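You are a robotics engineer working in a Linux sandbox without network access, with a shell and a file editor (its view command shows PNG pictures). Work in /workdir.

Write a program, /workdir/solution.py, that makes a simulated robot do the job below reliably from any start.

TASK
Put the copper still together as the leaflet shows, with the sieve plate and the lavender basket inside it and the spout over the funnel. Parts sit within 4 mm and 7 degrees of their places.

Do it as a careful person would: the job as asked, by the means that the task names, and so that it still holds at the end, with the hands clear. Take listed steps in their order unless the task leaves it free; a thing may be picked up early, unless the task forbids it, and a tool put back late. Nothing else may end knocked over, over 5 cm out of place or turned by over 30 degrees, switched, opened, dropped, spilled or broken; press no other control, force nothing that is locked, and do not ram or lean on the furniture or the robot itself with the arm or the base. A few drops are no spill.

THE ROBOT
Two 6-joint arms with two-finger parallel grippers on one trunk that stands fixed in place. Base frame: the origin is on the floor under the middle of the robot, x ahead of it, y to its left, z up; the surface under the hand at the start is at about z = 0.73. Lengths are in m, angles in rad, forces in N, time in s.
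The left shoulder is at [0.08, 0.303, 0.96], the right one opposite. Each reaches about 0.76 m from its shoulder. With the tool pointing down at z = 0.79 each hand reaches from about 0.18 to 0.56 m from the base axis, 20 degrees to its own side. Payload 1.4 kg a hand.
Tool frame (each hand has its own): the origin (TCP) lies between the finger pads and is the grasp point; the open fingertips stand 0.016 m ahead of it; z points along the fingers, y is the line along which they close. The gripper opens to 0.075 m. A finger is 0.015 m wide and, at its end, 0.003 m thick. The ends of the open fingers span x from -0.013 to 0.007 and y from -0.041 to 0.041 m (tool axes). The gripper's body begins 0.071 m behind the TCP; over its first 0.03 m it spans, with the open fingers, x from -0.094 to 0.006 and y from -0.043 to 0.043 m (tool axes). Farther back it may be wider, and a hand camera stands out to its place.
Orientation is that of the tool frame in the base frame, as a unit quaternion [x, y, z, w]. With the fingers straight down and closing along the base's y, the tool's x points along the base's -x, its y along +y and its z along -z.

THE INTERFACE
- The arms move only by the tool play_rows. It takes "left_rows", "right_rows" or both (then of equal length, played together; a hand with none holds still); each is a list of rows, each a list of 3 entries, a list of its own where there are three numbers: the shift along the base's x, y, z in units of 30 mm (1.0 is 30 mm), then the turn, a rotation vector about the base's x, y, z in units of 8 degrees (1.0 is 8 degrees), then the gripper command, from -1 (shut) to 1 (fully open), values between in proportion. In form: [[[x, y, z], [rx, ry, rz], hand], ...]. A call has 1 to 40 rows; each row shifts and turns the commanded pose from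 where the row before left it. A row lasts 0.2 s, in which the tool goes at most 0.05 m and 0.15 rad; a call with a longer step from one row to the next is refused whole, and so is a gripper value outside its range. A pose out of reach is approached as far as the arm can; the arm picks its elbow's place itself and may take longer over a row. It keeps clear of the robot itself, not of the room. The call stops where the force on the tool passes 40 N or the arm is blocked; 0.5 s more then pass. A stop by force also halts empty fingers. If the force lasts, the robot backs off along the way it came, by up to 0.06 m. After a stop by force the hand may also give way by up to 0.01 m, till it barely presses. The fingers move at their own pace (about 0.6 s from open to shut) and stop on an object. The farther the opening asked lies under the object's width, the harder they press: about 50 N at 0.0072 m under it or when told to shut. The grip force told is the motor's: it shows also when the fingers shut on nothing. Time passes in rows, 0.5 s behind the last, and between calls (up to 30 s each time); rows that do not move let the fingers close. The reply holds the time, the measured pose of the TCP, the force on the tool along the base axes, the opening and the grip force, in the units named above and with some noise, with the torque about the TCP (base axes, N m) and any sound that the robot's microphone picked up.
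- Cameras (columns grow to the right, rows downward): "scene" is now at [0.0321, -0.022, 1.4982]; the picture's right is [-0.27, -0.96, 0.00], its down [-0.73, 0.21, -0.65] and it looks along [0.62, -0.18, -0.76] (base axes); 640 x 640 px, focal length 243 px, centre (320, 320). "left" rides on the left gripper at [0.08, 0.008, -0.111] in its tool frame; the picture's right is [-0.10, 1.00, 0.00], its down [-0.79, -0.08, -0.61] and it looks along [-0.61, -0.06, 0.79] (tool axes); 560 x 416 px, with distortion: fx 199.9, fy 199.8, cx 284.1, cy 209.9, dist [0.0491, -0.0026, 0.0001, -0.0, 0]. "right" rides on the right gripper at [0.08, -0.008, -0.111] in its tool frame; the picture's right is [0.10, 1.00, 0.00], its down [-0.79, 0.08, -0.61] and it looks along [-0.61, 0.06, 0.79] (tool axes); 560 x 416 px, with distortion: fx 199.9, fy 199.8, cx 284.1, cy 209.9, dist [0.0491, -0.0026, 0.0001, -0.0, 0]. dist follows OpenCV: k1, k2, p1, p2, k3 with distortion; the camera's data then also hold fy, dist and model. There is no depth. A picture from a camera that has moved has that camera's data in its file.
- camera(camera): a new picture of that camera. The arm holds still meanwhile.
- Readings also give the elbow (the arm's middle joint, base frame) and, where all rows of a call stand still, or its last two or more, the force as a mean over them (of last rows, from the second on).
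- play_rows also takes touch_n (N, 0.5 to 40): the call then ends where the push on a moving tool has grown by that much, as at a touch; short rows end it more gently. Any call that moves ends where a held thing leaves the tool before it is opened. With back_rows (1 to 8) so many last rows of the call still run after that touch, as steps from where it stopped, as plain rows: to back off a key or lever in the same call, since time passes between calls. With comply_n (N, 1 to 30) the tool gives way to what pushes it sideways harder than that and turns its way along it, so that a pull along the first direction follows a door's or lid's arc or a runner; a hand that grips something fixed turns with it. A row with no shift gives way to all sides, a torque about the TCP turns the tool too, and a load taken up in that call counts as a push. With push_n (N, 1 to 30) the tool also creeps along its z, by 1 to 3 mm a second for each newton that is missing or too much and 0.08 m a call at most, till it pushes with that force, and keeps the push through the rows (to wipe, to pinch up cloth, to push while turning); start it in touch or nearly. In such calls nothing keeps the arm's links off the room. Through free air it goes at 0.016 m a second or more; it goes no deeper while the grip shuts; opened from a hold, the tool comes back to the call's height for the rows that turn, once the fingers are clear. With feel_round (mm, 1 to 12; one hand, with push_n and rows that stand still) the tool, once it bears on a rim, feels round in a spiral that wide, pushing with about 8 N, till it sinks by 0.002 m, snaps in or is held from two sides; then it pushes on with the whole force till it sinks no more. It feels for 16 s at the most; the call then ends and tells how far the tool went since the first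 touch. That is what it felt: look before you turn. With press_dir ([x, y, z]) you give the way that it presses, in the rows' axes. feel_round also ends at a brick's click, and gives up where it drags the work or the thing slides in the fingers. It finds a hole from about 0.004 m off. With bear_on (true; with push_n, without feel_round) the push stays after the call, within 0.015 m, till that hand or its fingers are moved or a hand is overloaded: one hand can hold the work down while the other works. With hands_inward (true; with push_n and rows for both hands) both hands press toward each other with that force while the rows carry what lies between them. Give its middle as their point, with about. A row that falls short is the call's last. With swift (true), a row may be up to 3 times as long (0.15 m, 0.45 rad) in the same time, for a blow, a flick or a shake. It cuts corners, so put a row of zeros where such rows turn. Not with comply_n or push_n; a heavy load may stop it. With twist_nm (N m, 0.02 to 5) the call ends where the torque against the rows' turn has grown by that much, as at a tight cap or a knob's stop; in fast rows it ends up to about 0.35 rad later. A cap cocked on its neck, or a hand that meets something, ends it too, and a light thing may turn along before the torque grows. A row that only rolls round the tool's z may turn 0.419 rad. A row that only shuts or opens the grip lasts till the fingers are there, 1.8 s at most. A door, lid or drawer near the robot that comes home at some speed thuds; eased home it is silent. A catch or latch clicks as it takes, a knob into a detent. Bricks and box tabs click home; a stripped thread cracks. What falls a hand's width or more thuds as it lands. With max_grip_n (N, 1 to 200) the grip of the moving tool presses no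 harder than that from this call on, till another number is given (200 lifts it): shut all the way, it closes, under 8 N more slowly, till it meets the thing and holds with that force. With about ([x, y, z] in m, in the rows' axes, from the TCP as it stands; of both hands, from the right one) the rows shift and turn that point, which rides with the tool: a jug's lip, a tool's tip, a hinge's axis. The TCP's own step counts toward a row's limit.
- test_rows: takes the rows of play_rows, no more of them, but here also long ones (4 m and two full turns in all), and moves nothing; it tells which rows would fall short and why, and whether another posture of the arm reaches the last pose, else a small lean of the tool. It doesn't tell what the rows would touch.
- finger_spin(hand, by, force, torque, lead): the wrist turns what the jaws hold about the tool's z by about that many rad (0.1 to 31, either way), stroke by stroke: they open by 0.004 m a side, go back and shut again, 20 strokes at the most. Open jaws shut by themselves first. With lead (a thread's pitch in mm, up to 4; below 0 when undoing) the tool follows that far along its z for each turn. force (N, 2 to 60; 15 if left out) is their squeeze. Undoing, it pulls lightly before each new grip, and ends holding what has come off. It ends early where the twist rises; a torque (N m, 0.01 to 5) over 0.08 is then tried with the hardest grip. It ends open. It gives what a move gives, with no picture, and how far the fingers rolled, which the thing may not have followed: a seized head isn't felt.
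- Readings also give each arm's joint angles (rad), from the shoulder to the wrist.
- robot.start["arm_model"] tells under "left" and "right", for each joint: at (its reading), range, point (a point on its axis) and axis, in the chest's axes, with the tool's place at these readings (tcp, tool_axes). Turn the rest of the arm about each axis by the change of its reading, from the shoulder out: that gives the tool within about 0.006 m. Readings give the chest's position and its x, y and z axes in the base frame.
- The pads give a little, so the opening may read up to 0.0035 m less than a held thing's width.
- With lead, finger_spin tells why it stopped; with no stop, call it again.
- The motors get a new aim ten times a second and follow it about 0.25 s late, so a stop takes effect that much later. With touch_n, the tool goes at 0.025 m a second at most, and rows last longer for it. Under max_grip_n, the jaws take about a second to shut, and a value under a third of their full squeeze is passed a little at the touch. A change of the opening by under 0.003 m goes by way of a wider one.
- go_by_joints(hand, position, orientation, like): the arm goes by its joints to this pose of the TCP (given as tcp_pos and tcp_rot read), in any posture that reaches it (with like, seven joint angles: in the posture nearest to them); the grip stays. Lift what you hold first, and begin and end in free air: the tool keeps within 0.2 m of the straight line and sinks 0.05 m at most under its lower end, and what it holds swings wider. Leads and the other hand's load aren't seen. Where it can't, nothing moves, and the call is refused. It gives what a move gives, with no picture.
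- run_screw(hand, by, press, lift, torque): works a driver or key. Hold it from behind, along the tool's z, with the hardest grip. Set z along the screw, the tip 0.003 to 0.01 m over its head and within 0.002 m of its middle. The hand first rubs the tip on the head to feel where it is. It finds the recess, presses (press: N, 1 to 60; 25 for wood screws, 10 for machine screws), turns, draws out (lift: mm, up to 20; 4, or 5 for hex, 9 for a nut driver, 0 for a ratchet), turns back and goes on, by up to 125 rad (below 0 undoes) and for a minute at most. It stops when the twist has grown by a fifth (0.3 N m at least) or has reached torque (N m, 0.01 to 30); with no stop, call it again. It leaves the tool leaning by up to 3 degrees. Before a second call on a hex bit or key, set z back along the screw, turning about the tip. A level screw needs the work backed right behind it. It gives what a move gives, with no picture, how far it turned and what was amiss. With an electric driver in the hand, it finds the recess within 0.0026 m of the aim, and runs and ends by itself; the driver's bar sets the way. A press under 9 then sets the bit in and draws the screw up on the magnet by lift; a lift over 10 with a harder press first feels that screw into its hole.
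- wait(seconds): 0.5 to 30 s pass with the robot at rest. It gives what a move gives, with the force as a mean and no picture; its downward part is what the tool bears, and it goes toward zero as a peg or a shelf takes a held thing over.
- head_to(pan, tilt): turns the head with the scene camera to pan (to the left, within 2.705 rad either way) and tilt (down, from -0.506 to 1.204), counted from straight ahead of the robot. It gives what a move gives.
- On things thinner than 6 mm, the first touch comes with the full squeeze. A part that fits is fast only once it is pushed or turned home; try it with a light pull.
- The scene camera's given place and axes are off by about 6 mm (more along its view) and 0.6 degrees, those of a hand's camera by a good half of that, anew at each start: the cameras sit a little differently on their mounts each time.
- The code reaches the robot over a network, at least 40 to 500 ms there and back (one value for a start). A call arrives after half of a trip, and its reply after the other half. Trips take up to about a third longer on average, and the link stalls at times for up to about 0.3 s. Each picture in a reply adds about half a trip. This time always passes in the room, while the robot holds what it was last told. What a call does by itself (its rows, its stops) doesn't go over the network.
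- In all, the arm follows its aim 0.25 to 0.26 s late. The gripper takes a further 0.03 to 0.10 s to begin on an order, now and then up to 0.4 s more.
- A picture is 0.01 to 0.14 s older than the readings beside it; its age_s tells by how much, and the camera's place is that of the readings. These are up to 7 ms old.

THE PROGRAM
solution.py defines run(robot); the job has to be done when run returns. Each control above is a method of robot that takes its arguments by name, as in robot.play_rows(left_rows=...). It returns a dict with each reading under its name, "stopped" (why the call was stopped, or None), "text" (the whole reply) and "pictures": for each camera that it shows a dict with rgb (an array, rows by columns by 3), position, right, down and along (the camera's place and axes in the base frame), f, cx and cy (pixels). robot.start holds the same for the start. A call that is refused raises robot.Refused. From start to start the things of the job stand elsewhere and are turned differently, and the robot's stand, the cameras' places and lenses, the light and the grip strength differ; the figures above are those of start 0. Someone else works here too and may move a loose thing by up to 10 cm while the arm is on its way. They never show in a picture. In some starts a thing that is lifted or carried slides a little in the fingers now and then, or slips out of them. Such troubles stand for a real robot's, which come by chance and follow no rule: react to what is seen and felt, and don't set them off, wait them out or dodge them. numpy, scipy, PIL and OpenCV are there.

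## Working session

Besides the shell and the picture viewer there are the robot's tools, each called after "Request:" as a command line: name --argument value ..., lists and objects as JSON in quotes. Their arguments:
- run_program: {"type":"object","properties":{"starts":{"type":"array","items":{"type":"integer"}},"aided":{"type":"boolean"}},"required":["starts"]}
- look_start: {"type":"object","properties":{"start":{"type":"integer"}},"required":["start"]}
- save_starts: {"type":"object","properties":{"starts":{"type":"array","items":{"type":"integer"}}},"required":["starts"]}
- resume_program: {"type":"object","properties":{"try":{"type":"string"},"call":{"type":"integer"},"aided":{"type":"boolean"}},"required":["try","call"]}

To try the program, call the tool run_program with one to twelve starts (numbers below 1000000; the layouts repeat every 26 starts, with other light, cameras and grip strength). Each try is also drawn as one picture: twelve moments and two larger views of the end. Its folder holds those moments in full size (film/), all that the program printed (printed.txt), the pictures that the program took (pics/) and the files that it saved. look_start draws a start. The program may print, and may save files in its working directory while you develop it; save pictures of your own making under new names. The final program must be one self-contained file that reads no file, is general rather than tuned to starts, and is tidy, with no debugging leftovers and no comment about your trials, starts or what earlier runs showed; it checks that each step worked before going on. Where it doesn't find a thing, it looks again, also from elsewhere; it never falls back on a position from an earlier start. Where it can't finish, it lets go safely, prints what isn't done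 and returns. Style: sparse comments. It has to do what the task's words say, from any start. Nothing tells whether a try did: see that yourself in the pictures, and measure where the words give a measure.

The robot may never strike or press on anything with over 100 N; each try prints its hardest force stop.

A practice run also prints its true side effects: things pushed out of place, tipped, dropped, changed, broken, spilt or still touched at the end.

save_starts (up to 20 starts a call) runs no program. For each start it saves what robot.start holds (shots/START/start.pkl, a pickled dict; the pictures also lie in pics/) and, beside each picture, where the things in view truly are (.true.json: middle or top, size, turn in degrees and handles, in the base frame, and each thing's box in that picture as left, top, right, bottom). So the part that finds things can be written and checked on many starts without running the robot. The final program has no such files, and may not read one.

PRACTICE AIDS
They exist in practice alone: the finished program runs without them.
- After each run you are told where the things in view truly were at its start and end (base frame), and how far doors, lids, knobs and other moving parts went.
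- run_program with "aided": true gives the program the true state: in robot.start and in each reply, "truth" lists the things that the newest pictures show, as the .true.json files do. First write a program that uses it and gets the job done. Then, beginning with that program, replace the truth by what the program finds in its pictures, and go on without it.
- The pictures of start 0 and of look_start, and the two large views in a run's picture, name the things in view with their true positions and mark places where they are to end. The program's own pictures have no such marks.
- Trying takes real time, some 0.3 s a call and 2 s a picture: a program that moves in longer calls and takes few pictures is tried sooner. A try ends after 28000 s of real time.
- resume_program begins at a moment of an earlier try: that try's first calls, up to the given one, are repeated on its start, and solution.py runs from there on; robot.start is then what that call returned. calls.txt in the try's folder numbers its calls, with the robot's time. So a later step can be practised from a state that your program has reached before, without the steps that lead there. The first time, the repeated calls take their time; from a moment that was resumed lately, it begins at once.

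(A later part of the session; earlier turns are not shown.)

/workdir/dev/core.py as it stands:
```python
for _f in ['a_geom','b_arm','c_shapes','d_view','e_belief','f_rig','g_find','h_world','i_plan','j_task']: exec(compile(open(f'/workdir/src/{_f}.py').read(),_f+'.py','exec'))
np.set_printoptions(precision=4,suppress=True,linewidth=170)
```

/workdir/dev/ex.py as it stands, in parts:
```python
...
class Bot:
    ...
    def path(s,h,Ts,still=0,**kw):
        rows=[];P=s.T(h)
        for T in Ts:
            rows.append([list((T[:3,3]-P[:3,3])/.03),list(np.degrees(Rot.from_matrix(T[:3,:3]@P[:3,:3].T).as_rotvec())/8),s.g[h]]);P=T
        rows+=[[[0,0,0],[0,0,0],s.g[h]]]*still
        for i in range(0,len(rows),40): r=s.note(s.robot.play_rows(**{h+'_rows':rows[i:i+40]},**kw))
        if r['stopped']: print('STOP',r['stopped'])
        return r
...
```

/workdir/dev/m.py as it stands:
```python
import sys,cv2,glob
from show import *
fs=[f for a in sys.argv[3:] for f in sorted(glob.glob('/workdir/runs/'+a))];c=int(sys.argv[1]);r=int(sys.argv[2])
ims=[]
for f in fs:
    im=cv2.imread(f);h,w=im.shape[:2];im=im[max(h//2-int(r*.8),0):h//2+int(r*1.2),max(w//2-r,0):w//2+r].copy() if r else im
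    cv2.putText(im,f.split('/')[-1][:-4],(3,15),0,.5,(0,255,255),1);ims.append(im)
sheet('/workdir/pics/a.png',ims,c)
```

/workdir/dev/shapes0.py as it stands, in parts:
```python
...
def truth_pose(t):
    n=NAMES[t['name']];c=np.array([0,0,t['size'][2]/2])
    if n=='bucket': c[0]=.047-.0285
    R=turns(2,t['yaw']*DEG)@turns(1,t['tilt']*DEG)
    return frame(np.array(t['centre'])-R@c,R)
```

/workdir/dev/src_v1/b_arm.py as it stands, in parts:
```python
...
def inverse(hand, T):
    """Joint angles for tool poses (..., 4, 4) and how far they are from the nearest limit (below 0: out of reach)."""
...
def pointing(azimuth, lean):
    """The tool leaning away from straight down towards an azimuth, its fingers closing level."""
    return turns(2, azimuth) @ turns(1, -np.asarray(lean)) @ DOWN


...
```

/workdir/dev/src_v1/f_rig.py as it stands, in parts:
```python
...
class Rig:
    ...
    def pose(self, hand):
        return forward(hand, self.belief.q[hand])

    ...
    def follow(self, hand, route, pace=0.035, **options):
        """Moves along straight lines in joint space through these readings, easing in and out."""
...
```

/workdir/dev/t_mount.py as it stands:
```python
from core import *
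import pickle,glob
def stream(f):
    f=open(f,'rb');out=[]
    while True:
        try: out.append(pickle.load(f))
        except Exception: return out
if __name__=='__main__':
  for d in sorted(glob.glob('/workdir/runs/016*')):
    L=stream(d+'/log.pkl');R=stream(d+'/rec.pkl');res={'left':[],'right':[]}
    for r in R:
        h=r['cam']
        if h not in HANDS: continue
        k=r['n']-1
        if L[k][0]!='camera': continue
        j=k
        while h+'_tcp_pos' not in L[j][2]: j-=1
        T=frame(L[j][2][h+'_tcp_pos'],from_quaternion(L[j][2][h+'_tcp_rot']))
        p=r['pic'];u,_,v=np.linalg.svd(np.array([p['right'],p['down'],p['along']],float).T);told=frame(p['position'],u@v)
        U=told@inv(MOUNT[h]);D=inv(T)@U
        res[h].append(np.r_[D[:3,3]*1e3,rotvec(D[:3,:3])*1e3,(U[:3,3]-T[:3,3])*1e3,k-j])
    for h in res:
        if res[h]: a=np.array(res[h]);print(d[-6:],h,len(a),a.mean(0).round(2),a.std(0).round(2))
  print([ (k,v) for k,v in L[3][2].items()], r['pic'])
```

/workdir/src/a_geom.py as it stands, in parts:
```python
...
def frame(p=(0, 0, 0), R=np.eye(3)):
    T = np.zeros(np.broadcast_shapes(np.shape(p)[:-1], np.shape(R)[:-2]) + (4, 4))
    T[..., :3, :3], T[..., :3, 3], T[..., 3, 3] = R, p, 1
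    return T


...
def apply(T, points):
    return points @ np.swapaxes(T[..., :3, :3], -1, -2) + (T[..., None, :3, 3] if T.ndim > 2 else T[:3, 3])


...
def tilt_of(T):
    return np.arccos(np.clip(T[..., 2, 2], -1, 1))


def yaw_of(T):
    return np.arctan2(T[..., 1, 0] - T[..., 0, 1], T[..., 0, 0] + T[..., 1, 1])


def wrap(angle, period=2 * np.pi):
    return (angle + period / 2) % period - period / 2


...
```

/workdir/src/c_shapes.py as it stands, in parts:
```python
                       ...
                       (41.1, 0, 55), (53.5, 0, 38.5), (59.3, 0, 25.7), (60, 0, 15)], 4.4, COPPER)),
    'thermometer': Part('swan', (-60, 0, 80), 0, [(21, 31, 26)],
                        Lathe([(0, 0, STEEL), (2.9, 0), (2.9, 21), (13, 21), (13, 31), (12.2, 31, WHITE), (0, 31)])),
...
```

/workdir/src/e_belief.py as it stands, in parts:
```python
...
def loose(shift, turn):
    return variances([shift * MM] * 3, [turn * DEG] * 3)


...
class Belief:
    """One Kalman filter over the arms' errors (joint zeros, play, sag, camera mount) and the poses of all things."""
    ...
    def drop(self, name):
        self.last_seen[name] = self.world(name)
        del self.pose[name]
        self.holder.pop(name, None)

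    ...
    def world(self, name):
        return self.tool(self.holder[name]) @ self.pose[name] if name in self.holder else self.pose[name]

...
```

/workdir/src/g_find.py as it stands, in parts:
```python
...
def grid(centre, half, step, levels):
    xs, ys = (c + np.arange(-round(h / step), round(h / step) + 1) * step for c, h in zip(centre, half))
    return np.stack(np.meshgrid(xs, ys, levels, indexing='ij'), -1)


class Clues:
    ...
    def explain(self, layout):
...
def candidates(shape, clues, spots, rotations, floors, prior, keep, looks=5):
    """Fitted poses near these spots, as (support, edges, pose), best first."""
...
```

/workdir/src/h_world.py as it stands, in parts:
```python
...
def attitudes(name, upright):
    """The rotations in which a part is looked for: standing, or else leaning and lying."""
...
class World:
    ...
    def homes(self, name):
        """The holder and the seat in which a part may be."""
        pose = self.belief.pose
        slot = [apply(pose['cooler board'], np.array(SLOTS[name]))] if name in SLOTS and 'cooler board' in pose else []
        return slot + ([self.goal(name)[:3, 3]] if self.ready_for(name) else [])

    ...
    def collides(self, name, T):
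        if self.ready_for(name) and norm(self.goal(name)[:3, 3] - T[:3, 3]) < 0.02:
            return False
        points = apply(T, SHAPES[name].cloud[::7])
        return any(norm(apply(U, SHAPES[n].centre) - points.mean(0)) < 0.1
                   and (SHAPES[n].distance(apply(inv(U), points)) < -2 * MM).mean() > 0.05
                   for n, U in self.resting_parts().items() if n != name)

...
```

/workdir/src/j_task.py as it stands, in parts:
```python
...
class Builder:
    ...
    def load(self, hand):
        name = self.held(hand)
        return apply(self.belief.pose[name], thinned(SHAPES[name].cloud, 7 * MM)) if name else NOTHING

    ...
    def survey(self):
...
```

```bash
cd /workdir/dev; sed -i 's/res\[h\].append(.*/res[h].append(np.r_[difference(U,T)*1e3,rotvec(D[:3,:3])*1e3])/' t_mount.py; python t_mount.py | head -11; python - <<'E'
from t_mount import *
L=stream('/workdir/runs/016_start5/log.pkl')
for e in L[44:47]: print(e[0],{k:v for k,v in e[2].items() if 'left' not in k and k!='text'})
print(L[45][2]['text'])
E
```

```text
start0 right 33 [-1.5  -0.84 -0.12 -0.95  1.74  0.31  0.28  0.17 -0.43] [0.21 0.17 0.29 1.29 0.85 0.67 1.62 1.68 1.08]
start2 left 25 [-0.33 -0.5   0.32 -1.34 -1.65 -0.85  0.95 -1.78  0.37] [0.2  0.19 0.14 0.8  0.83 0.86 1.32 1.   0.58]
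start2 right 165 [ 1.05  0.83  0.08 -0.91 -1.6  -0.15  0.85 -1.44 -0.3 ] [0.2  0.19 0.17 0.96 0.9  0.84 1.02 1.1  0.85]
start4 left 76 [-0.56 -0.66  0.4  -0.96  0.46 -0.55  0.94 -0.64  0.2 ] [0.21 0.2  0.2  0.86 1.08 0.81 0.89 1.11 0.79]
start4 right 120 [ 1.16  1.47  0.14 -0.65  0.22 -0.07  0.49 -0.28 -0.05] [0.18 0.2  0.22 0.97 0.91 0.97 1.02 0.97 0.94]
start5 left 10 [-0.36 -0.64  0.04  0.15 -1.64 -0.64 -0.01 -1.31  1.1 ] [0.28 0.22 0.2  0.67 0.73 0.55 0.57 0.98 0.46]
start5 right 166 [ 0.97  0.82  0.04  0.14 -1.44 -0.67  0.42 -1.53  0.39] [0.22 0.31 0.29 1.05 1.12 0.99 1.06 1.12 0.9 ]
start6 left 50 [ 0.5  -0.06  0.43 -0.09 -0.15 -0.07 -0.03 -0.6   0.04] [0.21 0.18 0.14 0.73 1.1  0.91 0.94 0.83 0.82]
start6 right 97 [-1.95  0.9   0.26  0.8  -0.42  0.28 -0.38 -0.98 -0.14] [0.2  0.23 0.23 0.95 0.91 0.89 0.79 0.96 0.87]
start7 left 63 [ 0.47 -0.13  0.13 -0.85  2.08  1.79 -0.09  0.45 -2.21] [0.21 0.24 0.24 0.97 0.94 0.85 1.2  1.74 1.11]
start7 right 124 [-1.77  1.03 -0.16 -0.62  1.9   1.95 -0.77  1.3  -1.65] [0.24 0.26 0.23 0.96 0.9  0.91 1.44 1.43 1.12]
camera {'stopped': None, 'taken': ''}
play_rows {'stopped': None, 't': 112.5, 'right_tcp_pos': [0.5119, -0.3237, 0.7883], 'right_tcp_rot': [-0.021, 0.954, 0.01, 0.3], 'right_contact_force': [1.2, -0.2, 0.1], 'right_mean force': [0.24, 0.11, 0.48], 'right_moment': [-0.03, 0.02, 0.01], 'right_grip_width': 0.0329, 'right_grip_force': 10.9, 'right_joint angles': [-0.07, 0.583, 0.0, 1.967, -0.012, 1.499, -0.093], 'right_elbow': [0.225, -0.3118, 1.18], "right joints allow a turn about the tool's z of": [2.094, -1.92], 'chest position': [-0.0, -0.0001, 0.96], 'chest axes': [[1.0, 0.0, 0.0], [0.0, 1.0, 0.0], [0.0, 0.0, 1.0]], 'head pan, tilt': [-0.201, 0.998]}
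play_rows {'stopped': None, 't': 113.9, 'right_tcp_pos': [0.511, -0.3251, 0.7861], 'right_tcp_rot': [-0.021, 0.955, 0.01, 0.297], 'right_contact_force': [-0.1, 0.4, -0.8], 'right_mean force': [-0.98, 0.23, -0.14], 'right_moment': [0.0, -0.01, -0.02], 'right_grip_width': 0.0329, 'right_grip_force': 11.0, 'right_joint angles': [-0.073, 0.588, 0.0, 1.965, -0.01, 1.497, -0.096], 'right_elbow': [0.2258, -0.3119, 1.1798], "right joints allow a turn about the tool's z of": [2.094, -1.92], 'chest position': [-0.0, -0.0001, 0.96], 'chest axes': [[1.0, 0.0, 0.0], [0.0, 1.0, 0.0], [0.0, 0.0, 1.0]], 'head pan, tilt': [-0.201, 0.998]}
t: 112.5
left_tcp_pos: [0.2248, 0.3156, 1.0045]
left_tcp_rot: [-0.048, 0.992, 0.005, 0.114]
left_contact_force: [0.6, 0.2, -0.2]
left_mean force: [0.28, -0.04, -0.01]
left_moment: [0.05, 0.01, 0.01]
left_grip_width: 0.075
left_grip_force: 0.1
left_joint angles: [-0.096, -0.443, 0.0, 2.056, 1.302, 1.569, 0.0]
left_elbow: [-0.0329, 0.291, 1.1981]
right_tcp_pos: [0.5119, -0.3237, 0.7883]
right_tcp_rot: [-0.021, 0.954, 0.01, 0.3]
right_contact_force: [1.2, -0.2, 0.1]
right_mean force: [0.24, 0.11, 0.48]
right_moment: [-0.03, 0.02, 0.01]
right_grip_width: 0.0329
right_grip_force: 10.9
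right_joint angles: [-0.07, 0.583, 0.0, 1.967, -0.012, 1.499, -0.093]
right_elbow: [0.225, -0.3118, 1.18]
right joints allow a turn about the tool's z of: [2.094, -1.92]
chest position: [-0.0, -0.0001, 0.96]
chest axes: [[1.0, 0.0, 0.0], [0.0, 1.0, 0.0], [0.0, 0.0, 1.0]]
head pan, tilt: [-0.201, 0.998]
```

```bash
cd /workdir; grep "thermom" runs/016_start2/notes.txt | head -22 | cut -c1-150 | sed 's/thermometer/th/'; grep "thermom" runs/016_start6/notes.txt | tail -10 | cut -c1-150| sed 's/thermometer/th/'; python - <<'E'
import pickle
t=pickle.load(open('/workdir/dev/truths.pkl','rb'))
print(type(t), list(t)[:3] if hasattr(t,'keys') else len(t))
x=t[0]; 
for n in ('thermometer','swan','pillar'): print(x[n])
E
```

```text
618 th plan right c6.7 lean 30 30 True
620 th inspect   F1 -1 0 w44 | ther 0.71/66 | abs t0 b-t -2.4 -0.4 0.5 t0.2
622 th hover     e-0.6 1.0 36.2 r0.9 F-0 0 1 w44 | ther 0.70/98 | abs t0 b-t -2.5 -0.7 0.5 t0.2
626 th at grasp  e-0.0 -0.7 -0.4 r1.0 F1 -0 0 w44 | ther 0.70/105 | abs t0 b-t -2.5 -0.7 0.5 t0.2
627 th shut 24.5 of 26.0 e-2.1 -0.4 -1.0 r0.8
629 th lifted    F0 -0 -1 w24 | ther 0.73/84 | abs t1 b-t -2.4 -1.7 -0.3 t1.2
631 th over      e2.1 -0.7 38.0 r0.8 F0 0 -1 w24 | ther 0.67/84 swan 0.68/145 | true 2 59 89 t1 b-t 0.5 -0.2 -1.3 t0.7
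633 th near      e-0.5 1.4 15.0 r1.0 F1 1 0 w24 | ther 0.63/84 swan 0.68/162 | true -1 61 66 t2 b-t 0.3 -0.1 -1.3 t1.0
639 th aligned 6 e1.1 -0.3 4.8 r0.1 F1 -1 1 w24
640 th near      e2.0 0.9 15.8 r0.4 F1 -1 1 w24 | ther 0.66/85 swan 0.68/162 | true 1 60 67 t1 b-t 1.2 0.4 -1.4 t0.4
641 th aligned 1 e0.0 0.1 3.5 r0.6 F0 1 0 w24
644 th pressed gap 8.0 of 11.0 owed 7.2 F-0 -0 -0 w24
645 th down      e-0.6 0.0 9.5 r0.2 F-0 -0 -0 w24 | ther 0.59/85 swan 0.74/170 | true 1 60 59 t0 b-t -0.7 -0.2 0.0 t0.2
647 th near      e-0.2 0.1 15.8 r0.4 F-2 0 -1 w24 | ther 0.63/87 swan 0.71/160 | true 1 60 66 t0 b-t -0.4 -0.2 -0.6 t0.3
647 th aligned 0 e-0.2 0.1 4.8 r0.4 F-2 0 -1 w24
648 th near      e-0.1 0.1 15.8 r0.4 F-2 0 -1 w24 | ther 0.61/87 swan 0.70/162 | true 1 60 66 t0 b-t -0.3 -0.2 -0.7 t0.4
648 th aligned 0 e-0.1 0.1 4.8 r0.4 F-2 0 -1 w24
653 th pressed gap -1.4 of 11.0 owed 4.3 F2 0 3 w24
654 th down      e2.4 1.8 -1.9 r1.4 F2 0 3 w24 | ther 0.66/72 swan 0.34/172 | true 2 59 47 t1 b-t 3.4 2.4 1.1 t1.4
657 th left      F-0 0 -0 w37 | ther 0.32/90 swan 0.52/145 | true -1 59 48 t7 b-t 4.6 4.7 1.3 t1.9
659 th inspect   F0 -0 1 w37 | ther 0.47/67 swan 0.63/166 | true -1 59 48 t7 b-t 2.7 3.7 2.7 t1.7
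661 th inspect   F0 0 -0 w37 | ther 0.19/66 swan 0.54/111 | true -1 59 48 t7 b-t 3.1 3.8 2.7 t0.5
560 th down      e-0.5 1.2 -4.9 r1.1 F-0 -1 1 w24 | ther 0.54/77 swan 0.67/45 | true -1 59 47 t1 b-t 1.9 1.7 -1.7 t1.1
562 th near      e-2.8 0.5 13.8 r1.3 F-1 -0 -0 w24 | ther 0.54/76 swan 0.48/57 | true -3 58 66 t2 b-t 0.7 1.7 -2.1 t1.3
565 th aligned 3 e-0.1 -0.1 3.2 r0.2 F1 1 1 w24
566 th near      e-1.4 0.7 14.9 r0.6 F1 1 1 w24 | ther 0.55/76 swan 0.52/49 | true -1 59 66 t1 b-t 0.5 1.0 -1.0 t0.6
567 th aligned 1 e-0.2 0.3 3.7 r0.2 F0 -0 -1 w24
571 th pressed gap 2.2 of 11.0 owed 3.5 F0 1 -0 w24
572 th down      e-0.0 0.0 3.3 r0.6 F0 1 -0 w24 | ther 0.53/76 swan 0.57/44 | true -1 59 54 t2 b-t 2.4 0.3 -0.6 t0.6
575 th left      F-0 0 0 w37 | ther 0.56/76 swan 0.37/65 | true 1 60 48 t5 b-t 3.0 0.5 3.3 t1.9
577 th inspect   F1 -0 0 w37 | ther 0.45/69 swan 0.46/106 | true 1 60 48 t5 b-t 4.1 -0.0 0.4 t1.4
577 th misfit 2.3
<class 'dict'> [0, 1, 2]
{'name': 'thermometer', 'centre': [0.348, -0.301, 0.745], 'size': [0.026, 0.026, 0.031], 'yaw': -158.0, 'tilt': 0, 'foot_top_z': [0.73, 0.761]}
{'name': 'swan neck', 'centre': [0.591, -0.499, 0.782], 'size': [0.137, 0.018, 0.091], 'yaw': -87.0, 'tilt': 0, 'foot_top_z': [0.737, 0.828]}
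{'name': 'square pillar', 'centre': [0.37, -0.443, 0.773], 'size': [0.018, 0.018, 0.078], 'yaw': -87.0, 'tilt': 0, 'foot_top_z': [0.734, 0.812]}
```

```bash
cd /workdir; ls runs/016_start2 | grep -i thermo | head -14; python dev/m.py 4 130 '016_start2/v6[2-5]*thermo*'
```

```text
v620_thermometer_inspect.jpg
v622_thermometer_hover.jpg
v626_thermometer_at.jpg
v629_thermometer_lifted.jpg
v631_thermometer_over.jpg
v633_thermometer_near.jpg
v640_thermometer_near.jpg
v645_thermometer_down.jpg
v647_thermometer_near.jpg
v648_thermometer_near.jpg
v654_thermometer_down.jpg
v657_thermometer_left.jpg
v659_thermometer_inspect.jpg
v661_thermometer_inspect.jpg
```

View /workdir/pics/a.png

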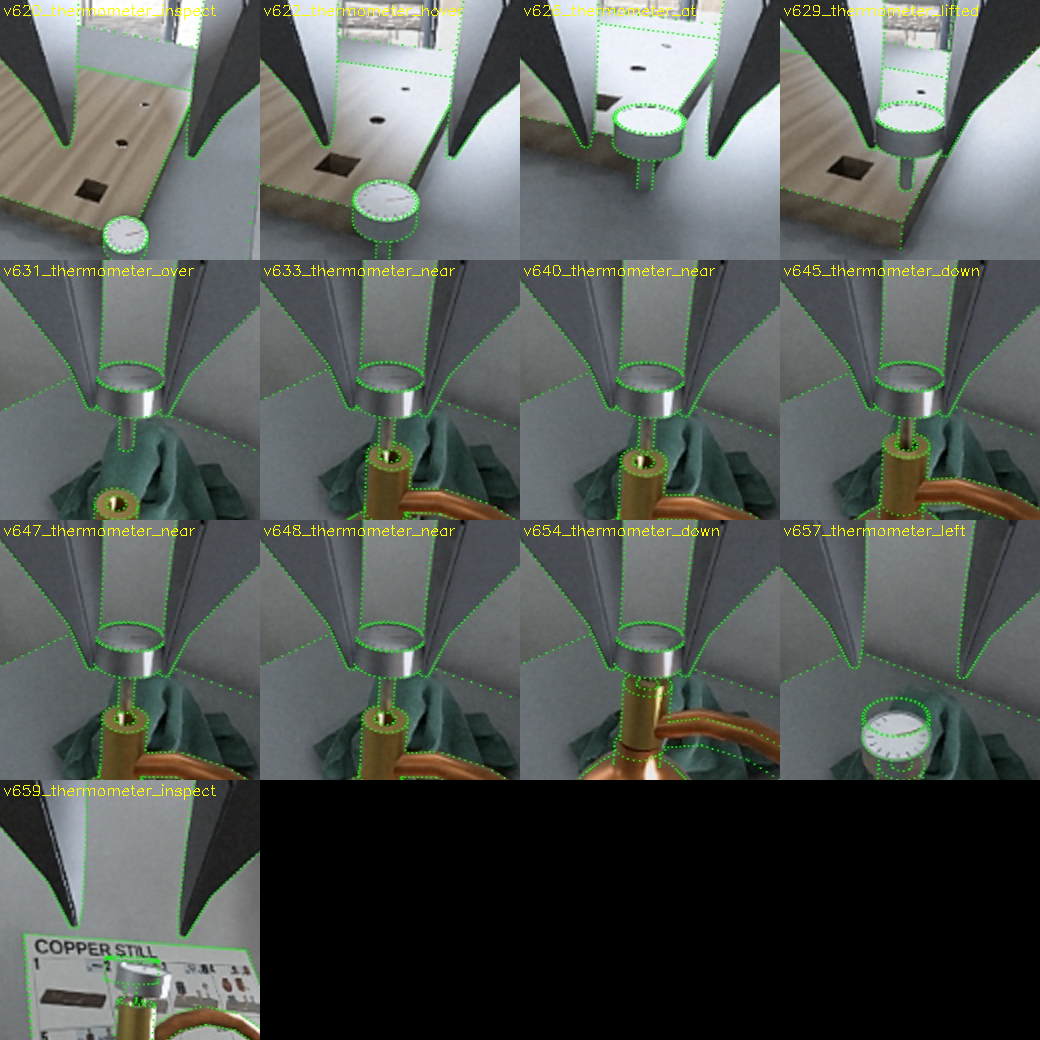

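```bash
cd /workdir/dev; python - <<'E'
from core import *
import pickle
import matplotlib; matplotlib.use('Agg'); import matplotlib.pyplot as P
L=pickle.load(open('/workdir/runs/015_start0/log.pkl','rb'))
c=np.array([l[2] for l in L]);q=np.array([l[3] for l in L]);j=np.array([l[4] for l in L])[:,[0,1,3,4,5,6]]
f,A=P.subplots(6,1,figsize=(13,11),sharex=True)
for k in range(6):
    A[k].plot((c[:,k]-q[:,k])*1e3,'.-');A[k].bar(range(1,len(c)),np.diff(c[:,k]).clip(-.01,.01)*1e3,color='orange');A[k].grid()
A[5].set_xticks(range(len(L)));A[5].set_xticklabels([l[0][0] for l in L],fontsize=7)
P.tight_layout();P.savefig('/workdir/pics/a.png',dpi=80)
print(q[0],j[0],np.diff([l[1] for l in L])[:20])
E
```

```text
Traceback (most recent call last):
  File "<stdin>", line 3, in <module>
ModuleNotFoundError: No module named 'matplotlib'
```

```bash
cd /workdir/dev; python - <<'E'
from core import *
import pickle
L=pickle.load(open('/workdir/runs/015_start0/log.pkl','rb'))
c=np.array([l[2] for l in L]);q=np.array([l[3] for l in L])
for i,l in enumerate(L):
    if i in(0,1,2,4,10,11,13) or 14<=i<52 and i%2==0 or 52<=i<80:
        print('%-6s %5.1f'%(l[0],l[1]),' '.join('%5.0f'%x for x in (c[i]-c[i-1])*1e3),'|',' '.join('%5.1f'%x for x in (c[i]-q[i])*1e3))
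E
```

```text
long     3.6   -95   -79   -38   132    -3   -41 |   0.9   5.9 -10.2   2.7   1.5  -0.7
still    4.7     0     0     0     0     0     0 |   1.1   6.1 -10.0   2.3   1.4  -1.0
still    5.9     0     0     0     0     0     0 |   0.9   6.0  -9.6   1.9   1.5  -0.7
still    8.2     0     0     0     0     0     0 |   0.9   5.6  -9.1   1.8   1.5  -0.8
still   14.9     0     0     0     0     0     0 |   0.4   6.9 -10.7   4.1   1.9  -0.3
wait    18.8     0     0     0     0     0     0 |   0.5   6.5 -10.2   4.0   1.8  -0.4
wait    26.6     0     0     0     0     0     0 |   0.1   5.7  -8.6   3.3   2.0  -0.0
ramp    28.0     3     3     3    -3     3     3 |   2.0   9.3  -7.6   4.0   2.5  -1.8
ramp    30.6     3     3     3    -3     3     3 |  -2.5   3.8  -1.0   1.1   7.6   4.8
ramp    33.3     3     3     3    -3     3     3 |  -1.4   2.9   1.5  -1.9   6.1   2.5
ramp    35.9     3     3     3    -3     3     3 |   1.2   4.8   1.9  -3.9   7.4   4.6
ramp    38.5     3     3     3    -3     3     3 |   1.5   5.3  -0.6  -3.0   2.0   1.8
ramp    41.1    -3    -3    -3     3    -3    -3 |   1.3   0.6  -5.8   5.0  -0.7  -1.7
ramp    43.8    -3    -3    -3     3    -3    -3 |  -3.0  -4.1  -6.9   8.5  -2.0  -4.1
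ramp    46.4    -3    -3    -3     3    -3    -3 |  -5.5  -8.0  -3.7  -1.4  -1.3  -0.1
ramp    49.1    -3    -3    -3     3    -3    -3 |  -3.4  -2.2  -9.5   8.5  -5.1  -6.6
ramp    51.8    -3    -3    -3     3    -3    -3 |  -1.1  -4.4  -5.3  -0.3  -5.2  -5.2
ramp    54.5    -3    -3    -3     3    -3    -3 |  -3.1  -5.8   0.5  -3.0  -3.5  -2.5
ramp    57.2    -3    -3    -3     3    -3    -3 |  -2.7  -5.3   0.5  -0.5   1.1  -4.6
ramp    59.8    -3    -3    -3     3    -3    -3 |  -4.1  -6.7  -3.9   5.0  -0.6  -7.9
ramp    62.5     3     3     3    -3     3     3 |  -2.9  -4.1  -6.5   9.0  -1.1  -0.7
ramp    65.2     3     3     3    -3     3     3 |   0.0   2.4  -2.5   2.5   6.3  -0.2
ramp    67.8     3     3     3    -3     3     3 |  -0.5   4.5  -7.1   4.0   2.2   4.0
ramp    70.6     3     3     3    -3     3     3 |   1.7   8.4  -6.4   1.3   5.1   2.4
ramp    73.2     3     3     3    -3     3     3 |   3.5   4.7  -2.7   2.0   3.6  -0.6
ramp    75.9     3     3     3    -3     3     3 |   2.0   2.9   2.9  -1.6   7.2  -1.1
still   78.8     0     0     0     0     0     0 |  -1.1   6.9   1.7   0.6   9.1   0.3
still   80.3     0     0     0     0     0     0 |  -1.4   6.8   1.5   0.9   9.2   0.5
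still   81.8     0     0     0     0     0     0 |  -1.4   6.8   1.5   0.9   9.2   0.5
still   83.3     0     0     0     0     0     0 |  -1.5   7.1   0.7   1.4   9.2   0.6
move    85.4   -10   -26    20    24   -50     4 |  -5.1  -0.5  -6.0  12.7  -5.8   2.2
still   87.0     0     0     0     0     0     0 |  -5.1  -0.5  -6.0  12.7  -5.8   2.2
hold    90.7     0     0     0     0     0     0 |  -4.9  -0.0  -6.6  12.8  -5.9   2.0
move    92.8    71    65   -81   -82    -5   -19 |   4.3   2.0   1.8  -9.4  -4.5  -7.8
still   94.4     0     0     0     0     0     0 |   4.1   1.6   2.8 -10.0  -4.4  -7.6
dither  98.1     0     0     0     0     0     0 |  -0.6   4.4  -9.3   3.1  -1.6  -1.5
move   100.3  -218   -70   -33    32     5   -21 |   0.5  -7.5  -7.2  12.6   3.2  -4.6
still  101.8     0     0     0     0     0     0 |   0.5  -7.5  -7.2  12.6   3.2  -4.6
hold   105.6     0     0     0     0     0     0 |   0.6  -7.9  -5.9  11.6   3.2  -4.7
move   107.7   164    76    67   126    -7    40 |   4.1  -1.8   3.7   7.7  -2.3  -1.2
still  109.2     0     0     0     0     0     0 |   4.1  -3.2   5.9   5.1  -2.5  -1.2
dither 112.9     0     0     0     0     0     0 |   1.1   1.2  -6.0   8.4  -2.9  -4.1
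move   115.1    30   -57   -37  -137    12    -8 |   0.4  -8.5   0.3  -6.3   4.9  -3.6
still  116.6     0     0     0     0     0     0 |   0.3  -8.9   1.4  -6.8   5.0  -3.5
hold   120.3     0     0     0     0     0     0 |   0.4  -9.2   2.2  -7.4   4.9  -3.6
move   122.4  -115   -18    35    88    40     8 |  -2.2  -7.2   4.5   4.2   4.3  -0.3
still  124.0     0     0     0     0     0     0 |  -1.9  -7.2   4.5   4.2   4.3  -0.5
dither 127.7     0     0     0     0     0     0 |  -3.0  -5.3   7.5  -6.1  -1.3   3.4
move   129.8    21     5    57    57   -88    70 |   0.0  -3.3  17.9  -7.6  -5.4   2.6
still  131.4     0     0     0     0     0     0 |  -0.0  -3.0  17.4  -7.4  -5.4   2.7
hold   135.1     0     0     0     0     0     0 |  -0.1  -2.7  16.5  -6.9  -5.4   2.7
move   137.2   120    55   -31  -108   163    27 |   2.8   3.1   0.2  -3.2   2.2   2.6
still  138.7     0     0     0     0     0     0 |   2.8   3.1   0.2  -3.2   2.2   2.6
dither 142.4     0     0     0     0     0     0 |   2.5  -1.0  -3.6   2.7  -3.0  -4.7
```

```bash
cd /workdir/dev; python - <<'E'
from core import *
import pickle
L=pickle.load(open('/workdir/runs/015_start0/log.pkl','rb'))
j=np.array([l[4] for l in L])[:,[0,1,3,4,5,6]];q=np.array([l[3] for l in L]);c=np.array([l[2] for l in L])
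print(j[0],q[0],c[0])
for k in range(6): print(k,' '.join('%3.0f'%x for x in np.diff(j[8:55,k])*1e3))
print('c',' '.join('%3.0f'%x for x in np.diff(c[8:55,0])*1e3))
print('q',' '.join('%3.0f'%x for x in np.diff(q[8:55,0])*1e3))
E
```

```text
[ 0.248  0.351  1.609  0.833  1.555 -0.049] [0.2482 0.351  1.6094 0.8341 0.0159 0.0486] [0.249  0.3569 1.5992 0.8368 0.0174 0.0479]
0   0   0   0   0   0   3   4   5   2   3   0   4   0   5   4  -2  -2  -2  -1  -2  -4  -3  -5  -4  -2  -1  -6  -1  -2  -4   0   0   2   2   0   5   2   2   1   4   3   4   7   0   0   0
1   0   0   0   2   0   0   7   3   2   5   4   0   0   5   3   2   0   0  -2  -2  -8  -4  -1  -2  -5   0   0  -7  -4   0   0  -3   0   0   5  -2   0   4   3   7   2   3   0   0   2   0
2   0   0   0  -2   0   0   0   0   4   0   2   5   9   0   5  -2  -7   2  -2  -7   0   0  -2  -7   0 -12  -5   0   2  -5  -4   7   0   3   0  11   3   0   2   0   2   0   3   0   0   0
3   0   0   0   0   0  -2   2  -6  -1   0  -4  -3  -6   0  -8   1   7  -3   5   9  -4   2   4   8   2   9   1   0  -1   3   5 -10   3  -3   0  -7  -5   2  -6   0  -3   0  -5   0   0   0
4   0   0   0   0   0   0  -3   0  -4  -3  -4   0 -12   0  -2   0   0   4   1   6  -2   3   2   4   5   3   4   7   2   1   4  -4   2  -2  -1  -7   0  -4  -3  -4   0  -3   0   0   0   0
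5   0   0   0   0   0  -2  -1   0  -2  -7  -4   2  -9  -1  -4   0   2   2   1   7   0   2   0   7   0   9   2   0   3   2   7  -2   0  -3  -2   0  -4  -5  -2  -7   0  -7   0   0   0   0
c   0   0   0   0   0   3   3   3   3   3   3   3   3   3   3  -3  -3  -3  -3  -3  -3  -3  -3  -3  -3  -3  -3  -3  -3  -3  -3   3   3   3   3   3   3   3   3   3   3   3   3   0   0   0
q   0   0  -0   0   0   1   4   6   1   4  -1   4   0   6   2  -2  -1  -1  -1  -2  -5  -3  -4  -4  -2  -2  -5  -2  -2  -3  -1   0   1   2   1   5   0   3   1   4   4   3   6   0   0   0
```

```bash
cd /workdir; cat > dev/x_fine.py <<'E'
from spy import *
def run(robot):
    B=Belief();rig=Rig(robot,B);h='right'
    q0=inverse(h,frame((.47,-.2,.93),pointing(.3,20*DEG)))[0]
    rig.follow(h,[q0])
    def go(d,n,still=2,**k):
        rows=[[(np.array(d)*1e-3/.03/n).tolist(),[0,0,0],1]]*n+[[[0,0,0],[0,0,0],1]]*still
        r=robot.play_rows(right_rows=rows,**k);return np.array(r['right_tcp_pos'])*1e3
    def stairs(d,n,count,**k):
        go(-np.array(d)*count*.5+(0,0,10),3);P=[go((0,0,-10),3)]
        for i in range(count): P.append(go(d,n,**k))
        go(-np.array(d)*count*.5,3)
        e=np.array(P)-P[0]-np.outer(range(count+1),d)
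        print(d,n,k,'inc sd',np.diff(e,axis=0).std(0).round(2),'sd',e.std(0).round(2),'mean',e.mean(0).round(1))
        if count>15: print(' '.join('%.1f/%.1f'%(a,b) for a,_,b in e+np.outer(range(count+1),d)))
    for n in (1,3,10,30): stairs((0,0,-3),n,10)
    stairs((0,0,-3),1,10,still=0)
    stairs((0,0,-3),3,10,touch_n=30)
    stairs((0,0,-3),3,10,comply_n=20)
    stairs((0,0,-1),1,16);stairs((0,0,-1),8,16);stairs((0,0,-.3),1,20);stairs((.3,0,0),1,20);stairs((0,0,-.02),1,10)
E
cat > solution.py <<'E'
import sys,os; os.environ['OMP_NUM_THREADS']=os.environ['OPENBLAS_NUM_THREADS']='1'; sys.path.insert(0,'/workdir/dev')
from x_fine import *
E
```

```text
(no output)
```

Request:
run_program --starts '[1]' --aided true

```text
start 1: the program ran to its end; ended at 418 s after 189 calls; force stops 0; side effects: none; picture: runs/017_start1/film.png
truly, at the start (base frame, m): still base middle [0.498, -0.313, 0.741], turned -91.0 degrees; spirit burner middle [0.45, 0.12, 0.746], turned 97.0 degrees; stove ring middle [0.53, 0.113, 0.754], turned 12.0 degrees; copper boiler middle [0.596, 0.015, 0.773], turned -90.0 degrees; sieve plate middle [0.417, 0.042, 0.755], turned 102.0 degrees; copper column middle [0.499, -0.089, 0.764], turned -90.0 degrees; lavender basket middle [0.381, 0.113, 0.749], turned 75.0 degrees; onion helmet middle [0.329, -0.217, 0.758], turned 23.0 degrees; square pillar middle [0.375, -0.556, 0.773], turned -92.0 degrees; blue receiving flask middle [0.487, -0.597, 0.77], turned -144.0 degrees; porcelain funnel middle [0.373, -0.616, 0.749], turned -92.0 degrees; cooling bucket middle [0.474, -0.706, 0.781], turned -69.0 degrees; cooling coil middle [0.378, -0.341, 0.769], turned 124.0 degrees; swan neck middle [0.589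, -0.632, 0.782], turned -92.0 degrees; thermometer middle [0.382, -0.479, 0.745], turned 15.0 degrees; boiler board middle [0.504, -0.037, 0.736], turned -90.0 degrees
truly, at the end (base frame, m): still base middle [0.498, -0.313, 0.741], turned -91.0 degrees; spirit burner middle [0.45, 0.12, 0.746], turned 97.0 degrees; stove ring middle [0.53, 0.113, 0.754], turned 12.0 degrees; copper boiler middle [0.596, 0.015, 0.773], turned -90.0 degrees; sieve plate middle [0.417, 0.042, 0.755], turned 102.0 degrees; copper column middle [0.499, -0.089, 0.764], turned -90.0 degrees; lavender basket middle [0.381, 0.113, 0.749], turned 75.0 degrees; onion helmet middle [0.329, -0.217, 0.758], turned 23.0 degrees; cooling coil middle [0.378, -0.341, 0.769], turned 124.0 degrees; swan neck middle [0.589, -0.632, 0.782], turned -92.0 degrees; thermometer middle [0.382, -0.479, 0.745], turned 15.0 degrees; boiler board middle [0.504, -0.037, 0.736], turned -90.0 degrees; green t-shirt middle [0.763, -0.106, 0.762], its own corners (two of the hem, then the upper outer ends) [[0.684, -0.11, 0.731], [0.756, -0.102, 0.731], [0.812, -0.204, 0.731], [0.708, -0.029, 0.731]], the middle of its top edge [0.847, -0.128, 0.735], 21% lying open
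(0, 0, -3) 1 {} inc sd [0.32 0.33 0.65] sd [0.25 0.27 1.08] mean [-0.2  0.3  1.1]
(0, 0, -3) 3 {} inc sd [0.23 0.43 0.65] sd [0.23 0.31 1.07] mean [ 0.4 -0.   1.4]
(0, 0, -3) 10 {} inc sd [0.48 0.27 1.06] sd [0.29 0.24 1.14] mean [0.1 0.3 2. ]
(0, 0, -3) 30 {} inc sd [0.67 0.33 0.7 ] sd [0.48 0.23 1.24] mean [-0.2 -0.1  1.6]
(0, 0, -3) 1 {'still': 0} inc sd [0.6  0.74 0.79] sd [0.52 0.53 1.19] mean [0.2 0.4 1.3]
(0, 0, -3) 3 {'touch_n': 30} inc sd [0.42 0.29 0.93] sd [0.31 0.17 1.64] mean [ 0.  -0.1  2.7]
(0, 0, -3) 3 {'comply_n': 20} inc sd [0.32 0.2  0.44] sd [0.22 0.17 1.32] mean [-0.   0.4  2. ]
(0, 0, -1) 1 {} inc sd [0.34 0.31 0.59] sd [0.27 0.23 1.13] mean [ 0.2 -0.3  1.7]
0.0/0.0 -0.4/-1.5 0.3/-1.4 0.2/-2.5 0.1/-3.0 0.3/-3.6 0.4/-3.9 -0.1/-5.3 0.2/-5.9 0.6/-7.0 0.6/-7.6 -0.1/-9.6 -0.1/-9.6 0.0/-10.7 0.4/-10.8 0.5/-12.0 0.4/-12.1
(0, 0, -1) 8 {} inc sd [0.36 0.3  0.57] sd [0.33 0.23 1.68] mean [-0.4  0.3  1.6]
0.0/0.0 -0.5/-1.5 0.0/-2.2 -0.4/-3.6 -0.5/-4.2 -0.6/-4.2 -0.4/-5.4 -1.2/-6.1 -1.1/-7.1 -0.7/-8.0 -0.3/-7.9 0.0/-7.9 -0.3/-9.2 -0.3/-9.2 -0.6/-10.8 -0.3/-10.8 -0.4/-11.5
(0, 0, -0.3) 1 {} inc sd [0.34 0.21 0.73] sd [0.67 0.27 1.  ] mean [-0.9  0.1 -0.8]
0.0/0.0 -0.1/0.0 0.3/-0.1 0.2/-0.1 0.2/-0.2 -0.4/-2.3 -0.5/-2.3 -0.5/-2.5 -1.5/-5.2 -1.5/-5.2 -1.6/-5.2 -1.6/-5.2 -1.5/-5.2 -1.5/-5.2 -1.5/-5.2 -0.8/-5.1 -1.1/-5.5 -1.1/-5.5 -1.4/-6.3 -1.5/-7.0 -1.1/-6.9
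(0.3, 0, 0) 1 {} inc sd [0.5  0.18 0.37] sd [0.64 0.49 0.46] mean [-0.8  0.3  0.5]
0.0/0.0 0.0/0.0 -0.1/0.0 0.0/0.0 0.0/0.0 0.5/0.0 0.6/0.4 0.6/0.5 0.6/0.4 0.7/0.4 0.7/0.4 2.6/-0.3 3.3/1.1 3.3/1.2 3.4/1.2 4.3/0.9 4.3/0.9 4.3/0.9 5.5/0.9 5.6/0.9 5.6/0.9
(0, 0, -0.02) 1 {} inc sd [0.04 0.03 0.03] sd [0.06 0.03 0.03] mean [-0.1 -0.   0. ]
```

```bash
cd /workdir/dev; cat > t_press.py <<'E'
from t_mount import *
import sys,re
for d in sorted(glob.glob('/workdir/runs/'+sys.argv[1])):
    L=stream(d+'/log.pkl');prev=0
    for l in open(d+'/notes.txt'):
        n=int(l.split()[0])
        if 'pressed' in l:
            h=[k for k in L[n-1][1] if k.endswith('rows')][0][:-5];o=''
            for k in range(max(prev,n-6),n):
                j=k-1
                while h+'_tcp_pos' not in L[j][2]: j-=1
                if L[k][0]!='play_rows': continue
                dz=sum(r[0][2] for r in L[k][1][h+'_rows'])*30;a=(L[k][2][h+'_tcp_pos'][2]-L[j][2][h+'_tcp_pos'][2])*1e3
                o+=' | %.0f %.1f F%.1f'%(-dz,-a,L[k][2].get(h+'_mean force',[0,0,9])[2])
            print(l.split()[1][:5],l.split()[4],o)
        prev=n
E
python t_press.py '016_start[57]'
```

```text
flask -0.9  | 4 2.5 F0.6 | 4 4.1 F0.2 | 4 3.5 F2.8 | 4 0.7 F5.0
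pilla 1.8  | 4 1.9 F0.2 | 4 2.1 F0.5 | 4 5.9 F-0.1 | 4 2.4 F0.3
burne -1.0  | 4 2.5 F0.2 | 4 2.4 F0.2 | 4 3.8 F0.2 | 4 0.5 F2.1
burne -1.1  | 4 4.1 F-0.3 | 4 3.7 F1.3 | 4 0.4 F1.0
burne 3.0  | 4 2.1 F-0.1 | 4 3.7 F0.1 | 4 1.5 F1.2 | 4 0.5 F2.3
burne 0.6  | 4 0.8 F-0.4 | 4 3.1 F0.5 | 4 4.9 F-0.0 | 4 1.3 F2.0
funne -0.9  | 4 2.6 F0.4 | 4 4.0 F0.2 | 4 3.4 F0.8 | 4 4.0 F0.8 | 4 1.7 F0.8
stove -1.0  | 4 2.5 F-0.0 | 4 5.9 F-0.7 | 4 0.7 F0.6 | 4 0.4 F2.7
bucke 0.4  | 4 2.1 F-1.6 | 4 2.6 F-1.2 | 4 4.8 F-1.2 | 4 2.9 F-1.2
boile -0.7  | 4 1.4 F-1.2 | 4 6.2 F-1.0 | 4 1.3 F-0.3 | 4 0.7 F1.1
coil 0.9  | 4 6.0 F-0.3 | 20 18.4 F-0.2 | 20 19.3 F-0.8 | 4 2.9 F-1.1 | 4 2.6 F-0.7 | 4 3.8 F-0.3
sieve 1.9  | 4 1.1 F-0.7 | 4 0.9 F0.4 | 4 3.2 F0.7 | 4 6.0 F0.2 | 4 3.6 F0.8 | 4 3.4 F0.4
colum -0.5  | 4 3.1 F0.3 | 4 5.4 F-0.3 | 4 3.8 F-0.3 | 4 5.2 F-0.5 | 4 0.8 F1.0 | 4 0.4 F0.7
baske -0.7  | 4 2.6 F0.5 | 4 4.2 F0.3 | 4 2.6 F0.5 | 18 19.1 F0.7 | 4 5.1 F-0.2 | 4 0.7 F2.7
helme -1.1  | 4 2.9 F-0.3 | 4 5.4 F-0.1 | 8 7.7 F-0.2 | 4 4.1 F-0.5 | 4 2.4 F1.4 | 4 0.5 F1.2
swan -1.3  | 4 5.8 F-1.2 | 4 0.9 F0.4 | 4 5.8 F-0.2 | 4 1.7 F2.0 | 4 -0.0 F2.7
therm -3.9  | 4 1.0 F0.7 | 4 7.5 F-0.1 | 4 5.6 F0.3 | 4 3.8 F0.5 | 4 1.1 F0.4 | 4 0.4 F-0.5
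therm -3.4  | 4 3.5 F0.5 | 4 1.9 F-0.2 | 4 5.8 F-0.0 | 4 3.0 F0.2 | 4 4.2 F1.2 | 4 0.3 F-0.3
flask 0.5  | 4 1.5 F-0.1 | 4 1.0 F-0.2 | 4 3.5 F-0.1 | 4 3.4 F0.6
pilla 1.4  | 4 2.3 F0.1 | 4 2.6 F0.4 | 4 1.7 F0.5 | 4 4.3 F0.6 | 4 2.7 F1.1
burne 2.6  | 4 4.4 F-1.0 | 4 -0.5 F0.0 | 4 1.6 F1.3 | 4 1.0 F1.5
funne 7.0  | 4 2.2 F-0.5 | 4 -0.0 F0.1 | 4 3.1 F-0.1 | 4 3.7 F-0.2
funne 7.5  | 4 1.4 F0.0 | 4 0.3 F-0.0 | 4 4.1 F0.3 | 4 2.2 F0.5
funne 12.1  | 4 -0.1 F0.1 | 4 1.5 F0.0 | 4 2.4 F0.3
funne 3.3  | 4 0.2 F0.1 | 4 4.4 F0.1 | 4 5.6 F0.2 | 4 2.6 F0.5 | 4 0.2 F1.3
funne 0.6  | 4 3.1 F0.5 | 4 3.0 F2.0 | 4 -0.0 F4.4
funne 11.5  | 4 -0.0 F-0.0 | 4 1.4 F-0.1 | 4 1.7 F0.2
funne 2.0  | 4 1.4 F0.1 | 4 2.2 F0.1 | 4 4.3 F0.1 | 4 4.2 F0.1 | 4 2.1 F1.5
stove 2.7  | 4 1.3 F-0.6 | 4 1.7 F-0.7 | 4 4.1 F-0.1 | 4 1.2 F-0.4
bucke 2.1  | 4 1.5 F-1.3 | 4 2.3 F-1.0 | 4 2.6 F-1.2 | 4 4.3 F-0.8
boile -1.1  | 4 3.2 F-1.1 | 4 3.8 F-1.1 | 4 3.3 F0.2 | 4 0.2 F0.1
boile -0.2  | 4 5.0 F-1.8 | 4 4.6 F-0.8 | 4 0.3 F-1.1
coil 3.2  | 4 5.7 F-2.0 | 20 18.5 F-0.5 | 4 2.2 F-0.4 | 4 4.9 F-0.4 | 4 3.3 F-0.5 | 4 0.6 F2.1
coil 2.8  | 20 18.7 F-0.6 | 20 17.7 F-0.7 | 4 6.2 F-1.5 | 5 5.4 F-0.8 | 4 2.6 F0.4 | 4 0.2 F1.1
sieve 2.2  | 4 2.7 F1.1 | 4 2.8 F0.3 | 4 2.1 F0.3 | 4 4.1 F0.5 | 4 4.8 F1.5
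colum 1.7  | 4 1.3 F-0.7 | 4 1.9 F-0.2 | 4 5.4 F-0.5 | 4 0.8 F-0.1 | 4 5.8 F-1.2 | 4 1.6 F-0.3
baske 0.5  | 4 2.8 F0.1 | 4 5.6 F0.4 | 17 14.3 F0.0 | 4 7.4 F0.2 | 4 0.8 F0.9 | 4 0.6 F1.9
helme -0.2  | 4 1.4 F-0.3 | 4 6.8 F-0.3 | 4 3.3 F-0.4 | 4 4.6 F-0.8 | 4 3.0 F-0.5 | 4 2.9 F1.5
swan 0.3  | 4 3.1 F-0.1 | 4 3.3 F0.1 | 4 4.6 F-0.1 | 4 1.4 F-0.2
therm 2.5  | 4 5.5 F0.8 | 4 3.2 F-0.2 | 4 0.7 F0.8 | 4 4.2 F-0.6
```

```bash
cd /workdir/dev; cat > replay.py <<'E'
from spy import *
from t_mount import stream
import glob,json,os
class Replay:
    def __init__(s,d):
        s.L=stream(d+'/log.pkl');s.P=sorted(f for f in glob.glob(d+'/pics/*.png') if '/000_' not in f);s.k=0;s.p=0
        n=int(d.split('start')[1]);s.start=pickle.load(open(d+'/start.pkl' if os.path.exists(d+'/start.pkl') else f'/workdir/shots/{n}/start.pkl','rb'));s.layout=n%26
    def __getattr__(s,n):
        def f(**k):
            name,args,r=s.L[s.k];s.k+=1;r=dict(r);assert name==n,(name,n,s.k)
            if n=='camera':
                f=s.P[s.p];s.p+=1;j=json.load(open(f[:-3]+'json'));j['rgb']=cv2.imread(f)[...,::-1];r['pictures']={k['camera']:j}
            return r
        return f
def surveyed(d):
    b=Builder(Replay(d));keep={}
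    f=b.world.find_parts
    def g(names,clues): keep['clues']=clues;keep['stage']=pickle.dumps(b.belief);f(names,clues)
    b.world.find_parts=g;b.survey();b.world.find_parts=f;return b,keep
if __name__=='__main__':
    import sys
    TR=pickle.load(open('truths.pkl','rb'))
    for d in sorted(glob.glob('/workdir/runs/'+sys.argv[1])):
        b,keep=surveyed(d);B=b.belief;tr=TR[b.rig.robot.layout];G=B.pose['base']@inv(truth_pose(tr['base']));out=d[-10:]
        for n in PARTS:
            if n not in B.pose: out+=' | %s T%d MISSING'%(n,tr[n]['tilt']);continue
            T=B.pose[n];U=G@truth_pose(tr[n]);sh=SHAPES[n]
            e=norm(apply(T,sh.centre)-apply(U,sh.centre))*1e3 if not tr[n]['tilt'] or n!='bucket' else norm(apply(T,sh.centre)-apply(G,np.array(tr[n]['centre'])))*1e3
            a=tilt_of(T)/DEG;y=wrap(yaw_of(T)-yaw_of(U),2*np.pi/max(PARTS[n].ways,1))/DEG*(PARTS[n].ways>0 and not tr[n]['tilt'])
            if e>6 or abs(a-tr[n]['tilt'])>3 or abs(y)>4 or b.world.log[n][2]<.5: out+=' | %s e%.0f t%.0f/%d y%.0f s%.2f %.2f'%(n,e,a,tr[n]['tilt'],y,*b.world.log[n][:2])
        print(out,flush=True)
E
cat ../runs/016_start0/pics/008_left.json | head -c 600; echo; cat > /tmp/t.py <<'E'
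import sys; sys.path.insert(0,'/workdir/dev')
from replay import *
b,keep=surveyed('/workdir/runs/016_start0');W=b.world;B=b.belief;C=keep['clues']
print(W.log['pillar'],B.pose['pillar'][:3,3],W.homes('pillar'),B.pose['cooler board'][:3,3],yaw_of(B.pose['cooler board'])/DEG,W.log['swan'],B.pose['swan'][:3,3],W.homes('swan'))
B.drop('pillar');W.explain(C)
for f in candidates(SHAPES['pillar'],C,[W.homes('pillar')[0][:2]],attitudes('pillar',True),functools.partial(W.floors,'pillar'),loose(3,6),3): print(f[:2],f[2][:3,3],W.collides('pillar',f[2]))
E
time python /tmp/t.py; grep -n column ../runs/016_start7/notes.txt | tail -14 | cut -c1-170
```

```text
{"position": [0.2997, 0.1891, 1.0348], "right": [0.288, 0.9576, -0.0019], "down": [0.7587, -0.227, 0.6107], "along": [0.5844, -0.1773, -0.7919], "f": 199.9, "cx": 284.1, "cy": 209.9, "fy": 199.8, "dist": [0.0491, -0.0026, 0.0001, -0.0, 0], "model": "radial", "age_s": 0.034}
(np.float64(0.4817134164554966), np.float64(0.5616035006440822), 0.5) [0.5275 0.1537 0.7327] [array([ 0.5954, -0.5658,  0.7336]), array([ 0.5516, -0.2557,  0.7339])] [ 0.4858 -0.5032  0.7299] 93.9402594562544 (np.float64(0.5712573702928347), np.float64(0.5724793942121755), 0.56) [ 0.5977 -0.496   0.7355] [array([ 0.3741, -0.5109,  0.7371])]
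(np.float64(0.08046589361954735), np.float64(164.71030468869787)) [ 0.5812 -0.5442  0.7346] False
(np.float64(0.053587410803017384), np.float64(133.05885442614635)) [ 0.6079 -0.5414  0.7312] True
(np.float64(0.026544881823156664), np.float64(158.27661766635958)) [ 0.6057 -0.5446  0.7331] True
224:554 column   aligned 6 e-1.0 -0.6 1.1 r0.3 F-0 1 -1 w41
225:555 column   near      e-0.5 -0.9 18.0 r0.3 F-0 1 -1 w41 | colu 0.66/208 boil 0.67/261 | true -1 -1 71 t1 b-t 0.5 0.1 0.0 t0.3
226:560 column   aligned 5 e-0.4 0.3 1.6 r0.1 F5 -3 -1 w41
227:566 column   pressed gap 1.7 of 16.8 owed 7.3 F-0 0 -1 w41
228:567 column   down      e0.2 -0.1 1.9 r0.2 F-0 0 -1 w41 | colu 0.68/183 boil 0.66/265 | true 0 0 55 t1 b-t 0.2 -0.1 -0.1 t0.2
229:570 column   left      F-1 0 0 w54 | colu 0.21/244 boil 0.67/133 | true 1 0 53 t0 b-t 1.2 -1.8 8.5 t1.7
230:572 column   inspect   F-1 2 -1 w54 | colu 0.18/179 boil 0.64/226 | true 1 0 53 t0 b-t -0.1 -0.6 9.5 t1.2
231:574 column   inspect   F-0 0 1 w54 | colu 0.23/181 boil 0.66/219 | true 1 0 53 t0 b-t 0.1 -0.6 9.2 t1.0
232:574 column   found {} 
233:574 column   aside    
234:576 column   search    F0 1 0 w54 | boil 0.56/173 LOW bucket 0.26/64
235:578 column   search    F0 -0 0 w54 | boil 0.60/175
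236:580 column   search    F-0 0 -1 w54 | boil 0.58/173
237:580 column   found {'column': (np.float64(0.5921871526095457), np.float64(0.5970304797026729), 0.56)}
real	0m44.060s
user	0m44.750s
sys	0m0.419s
```

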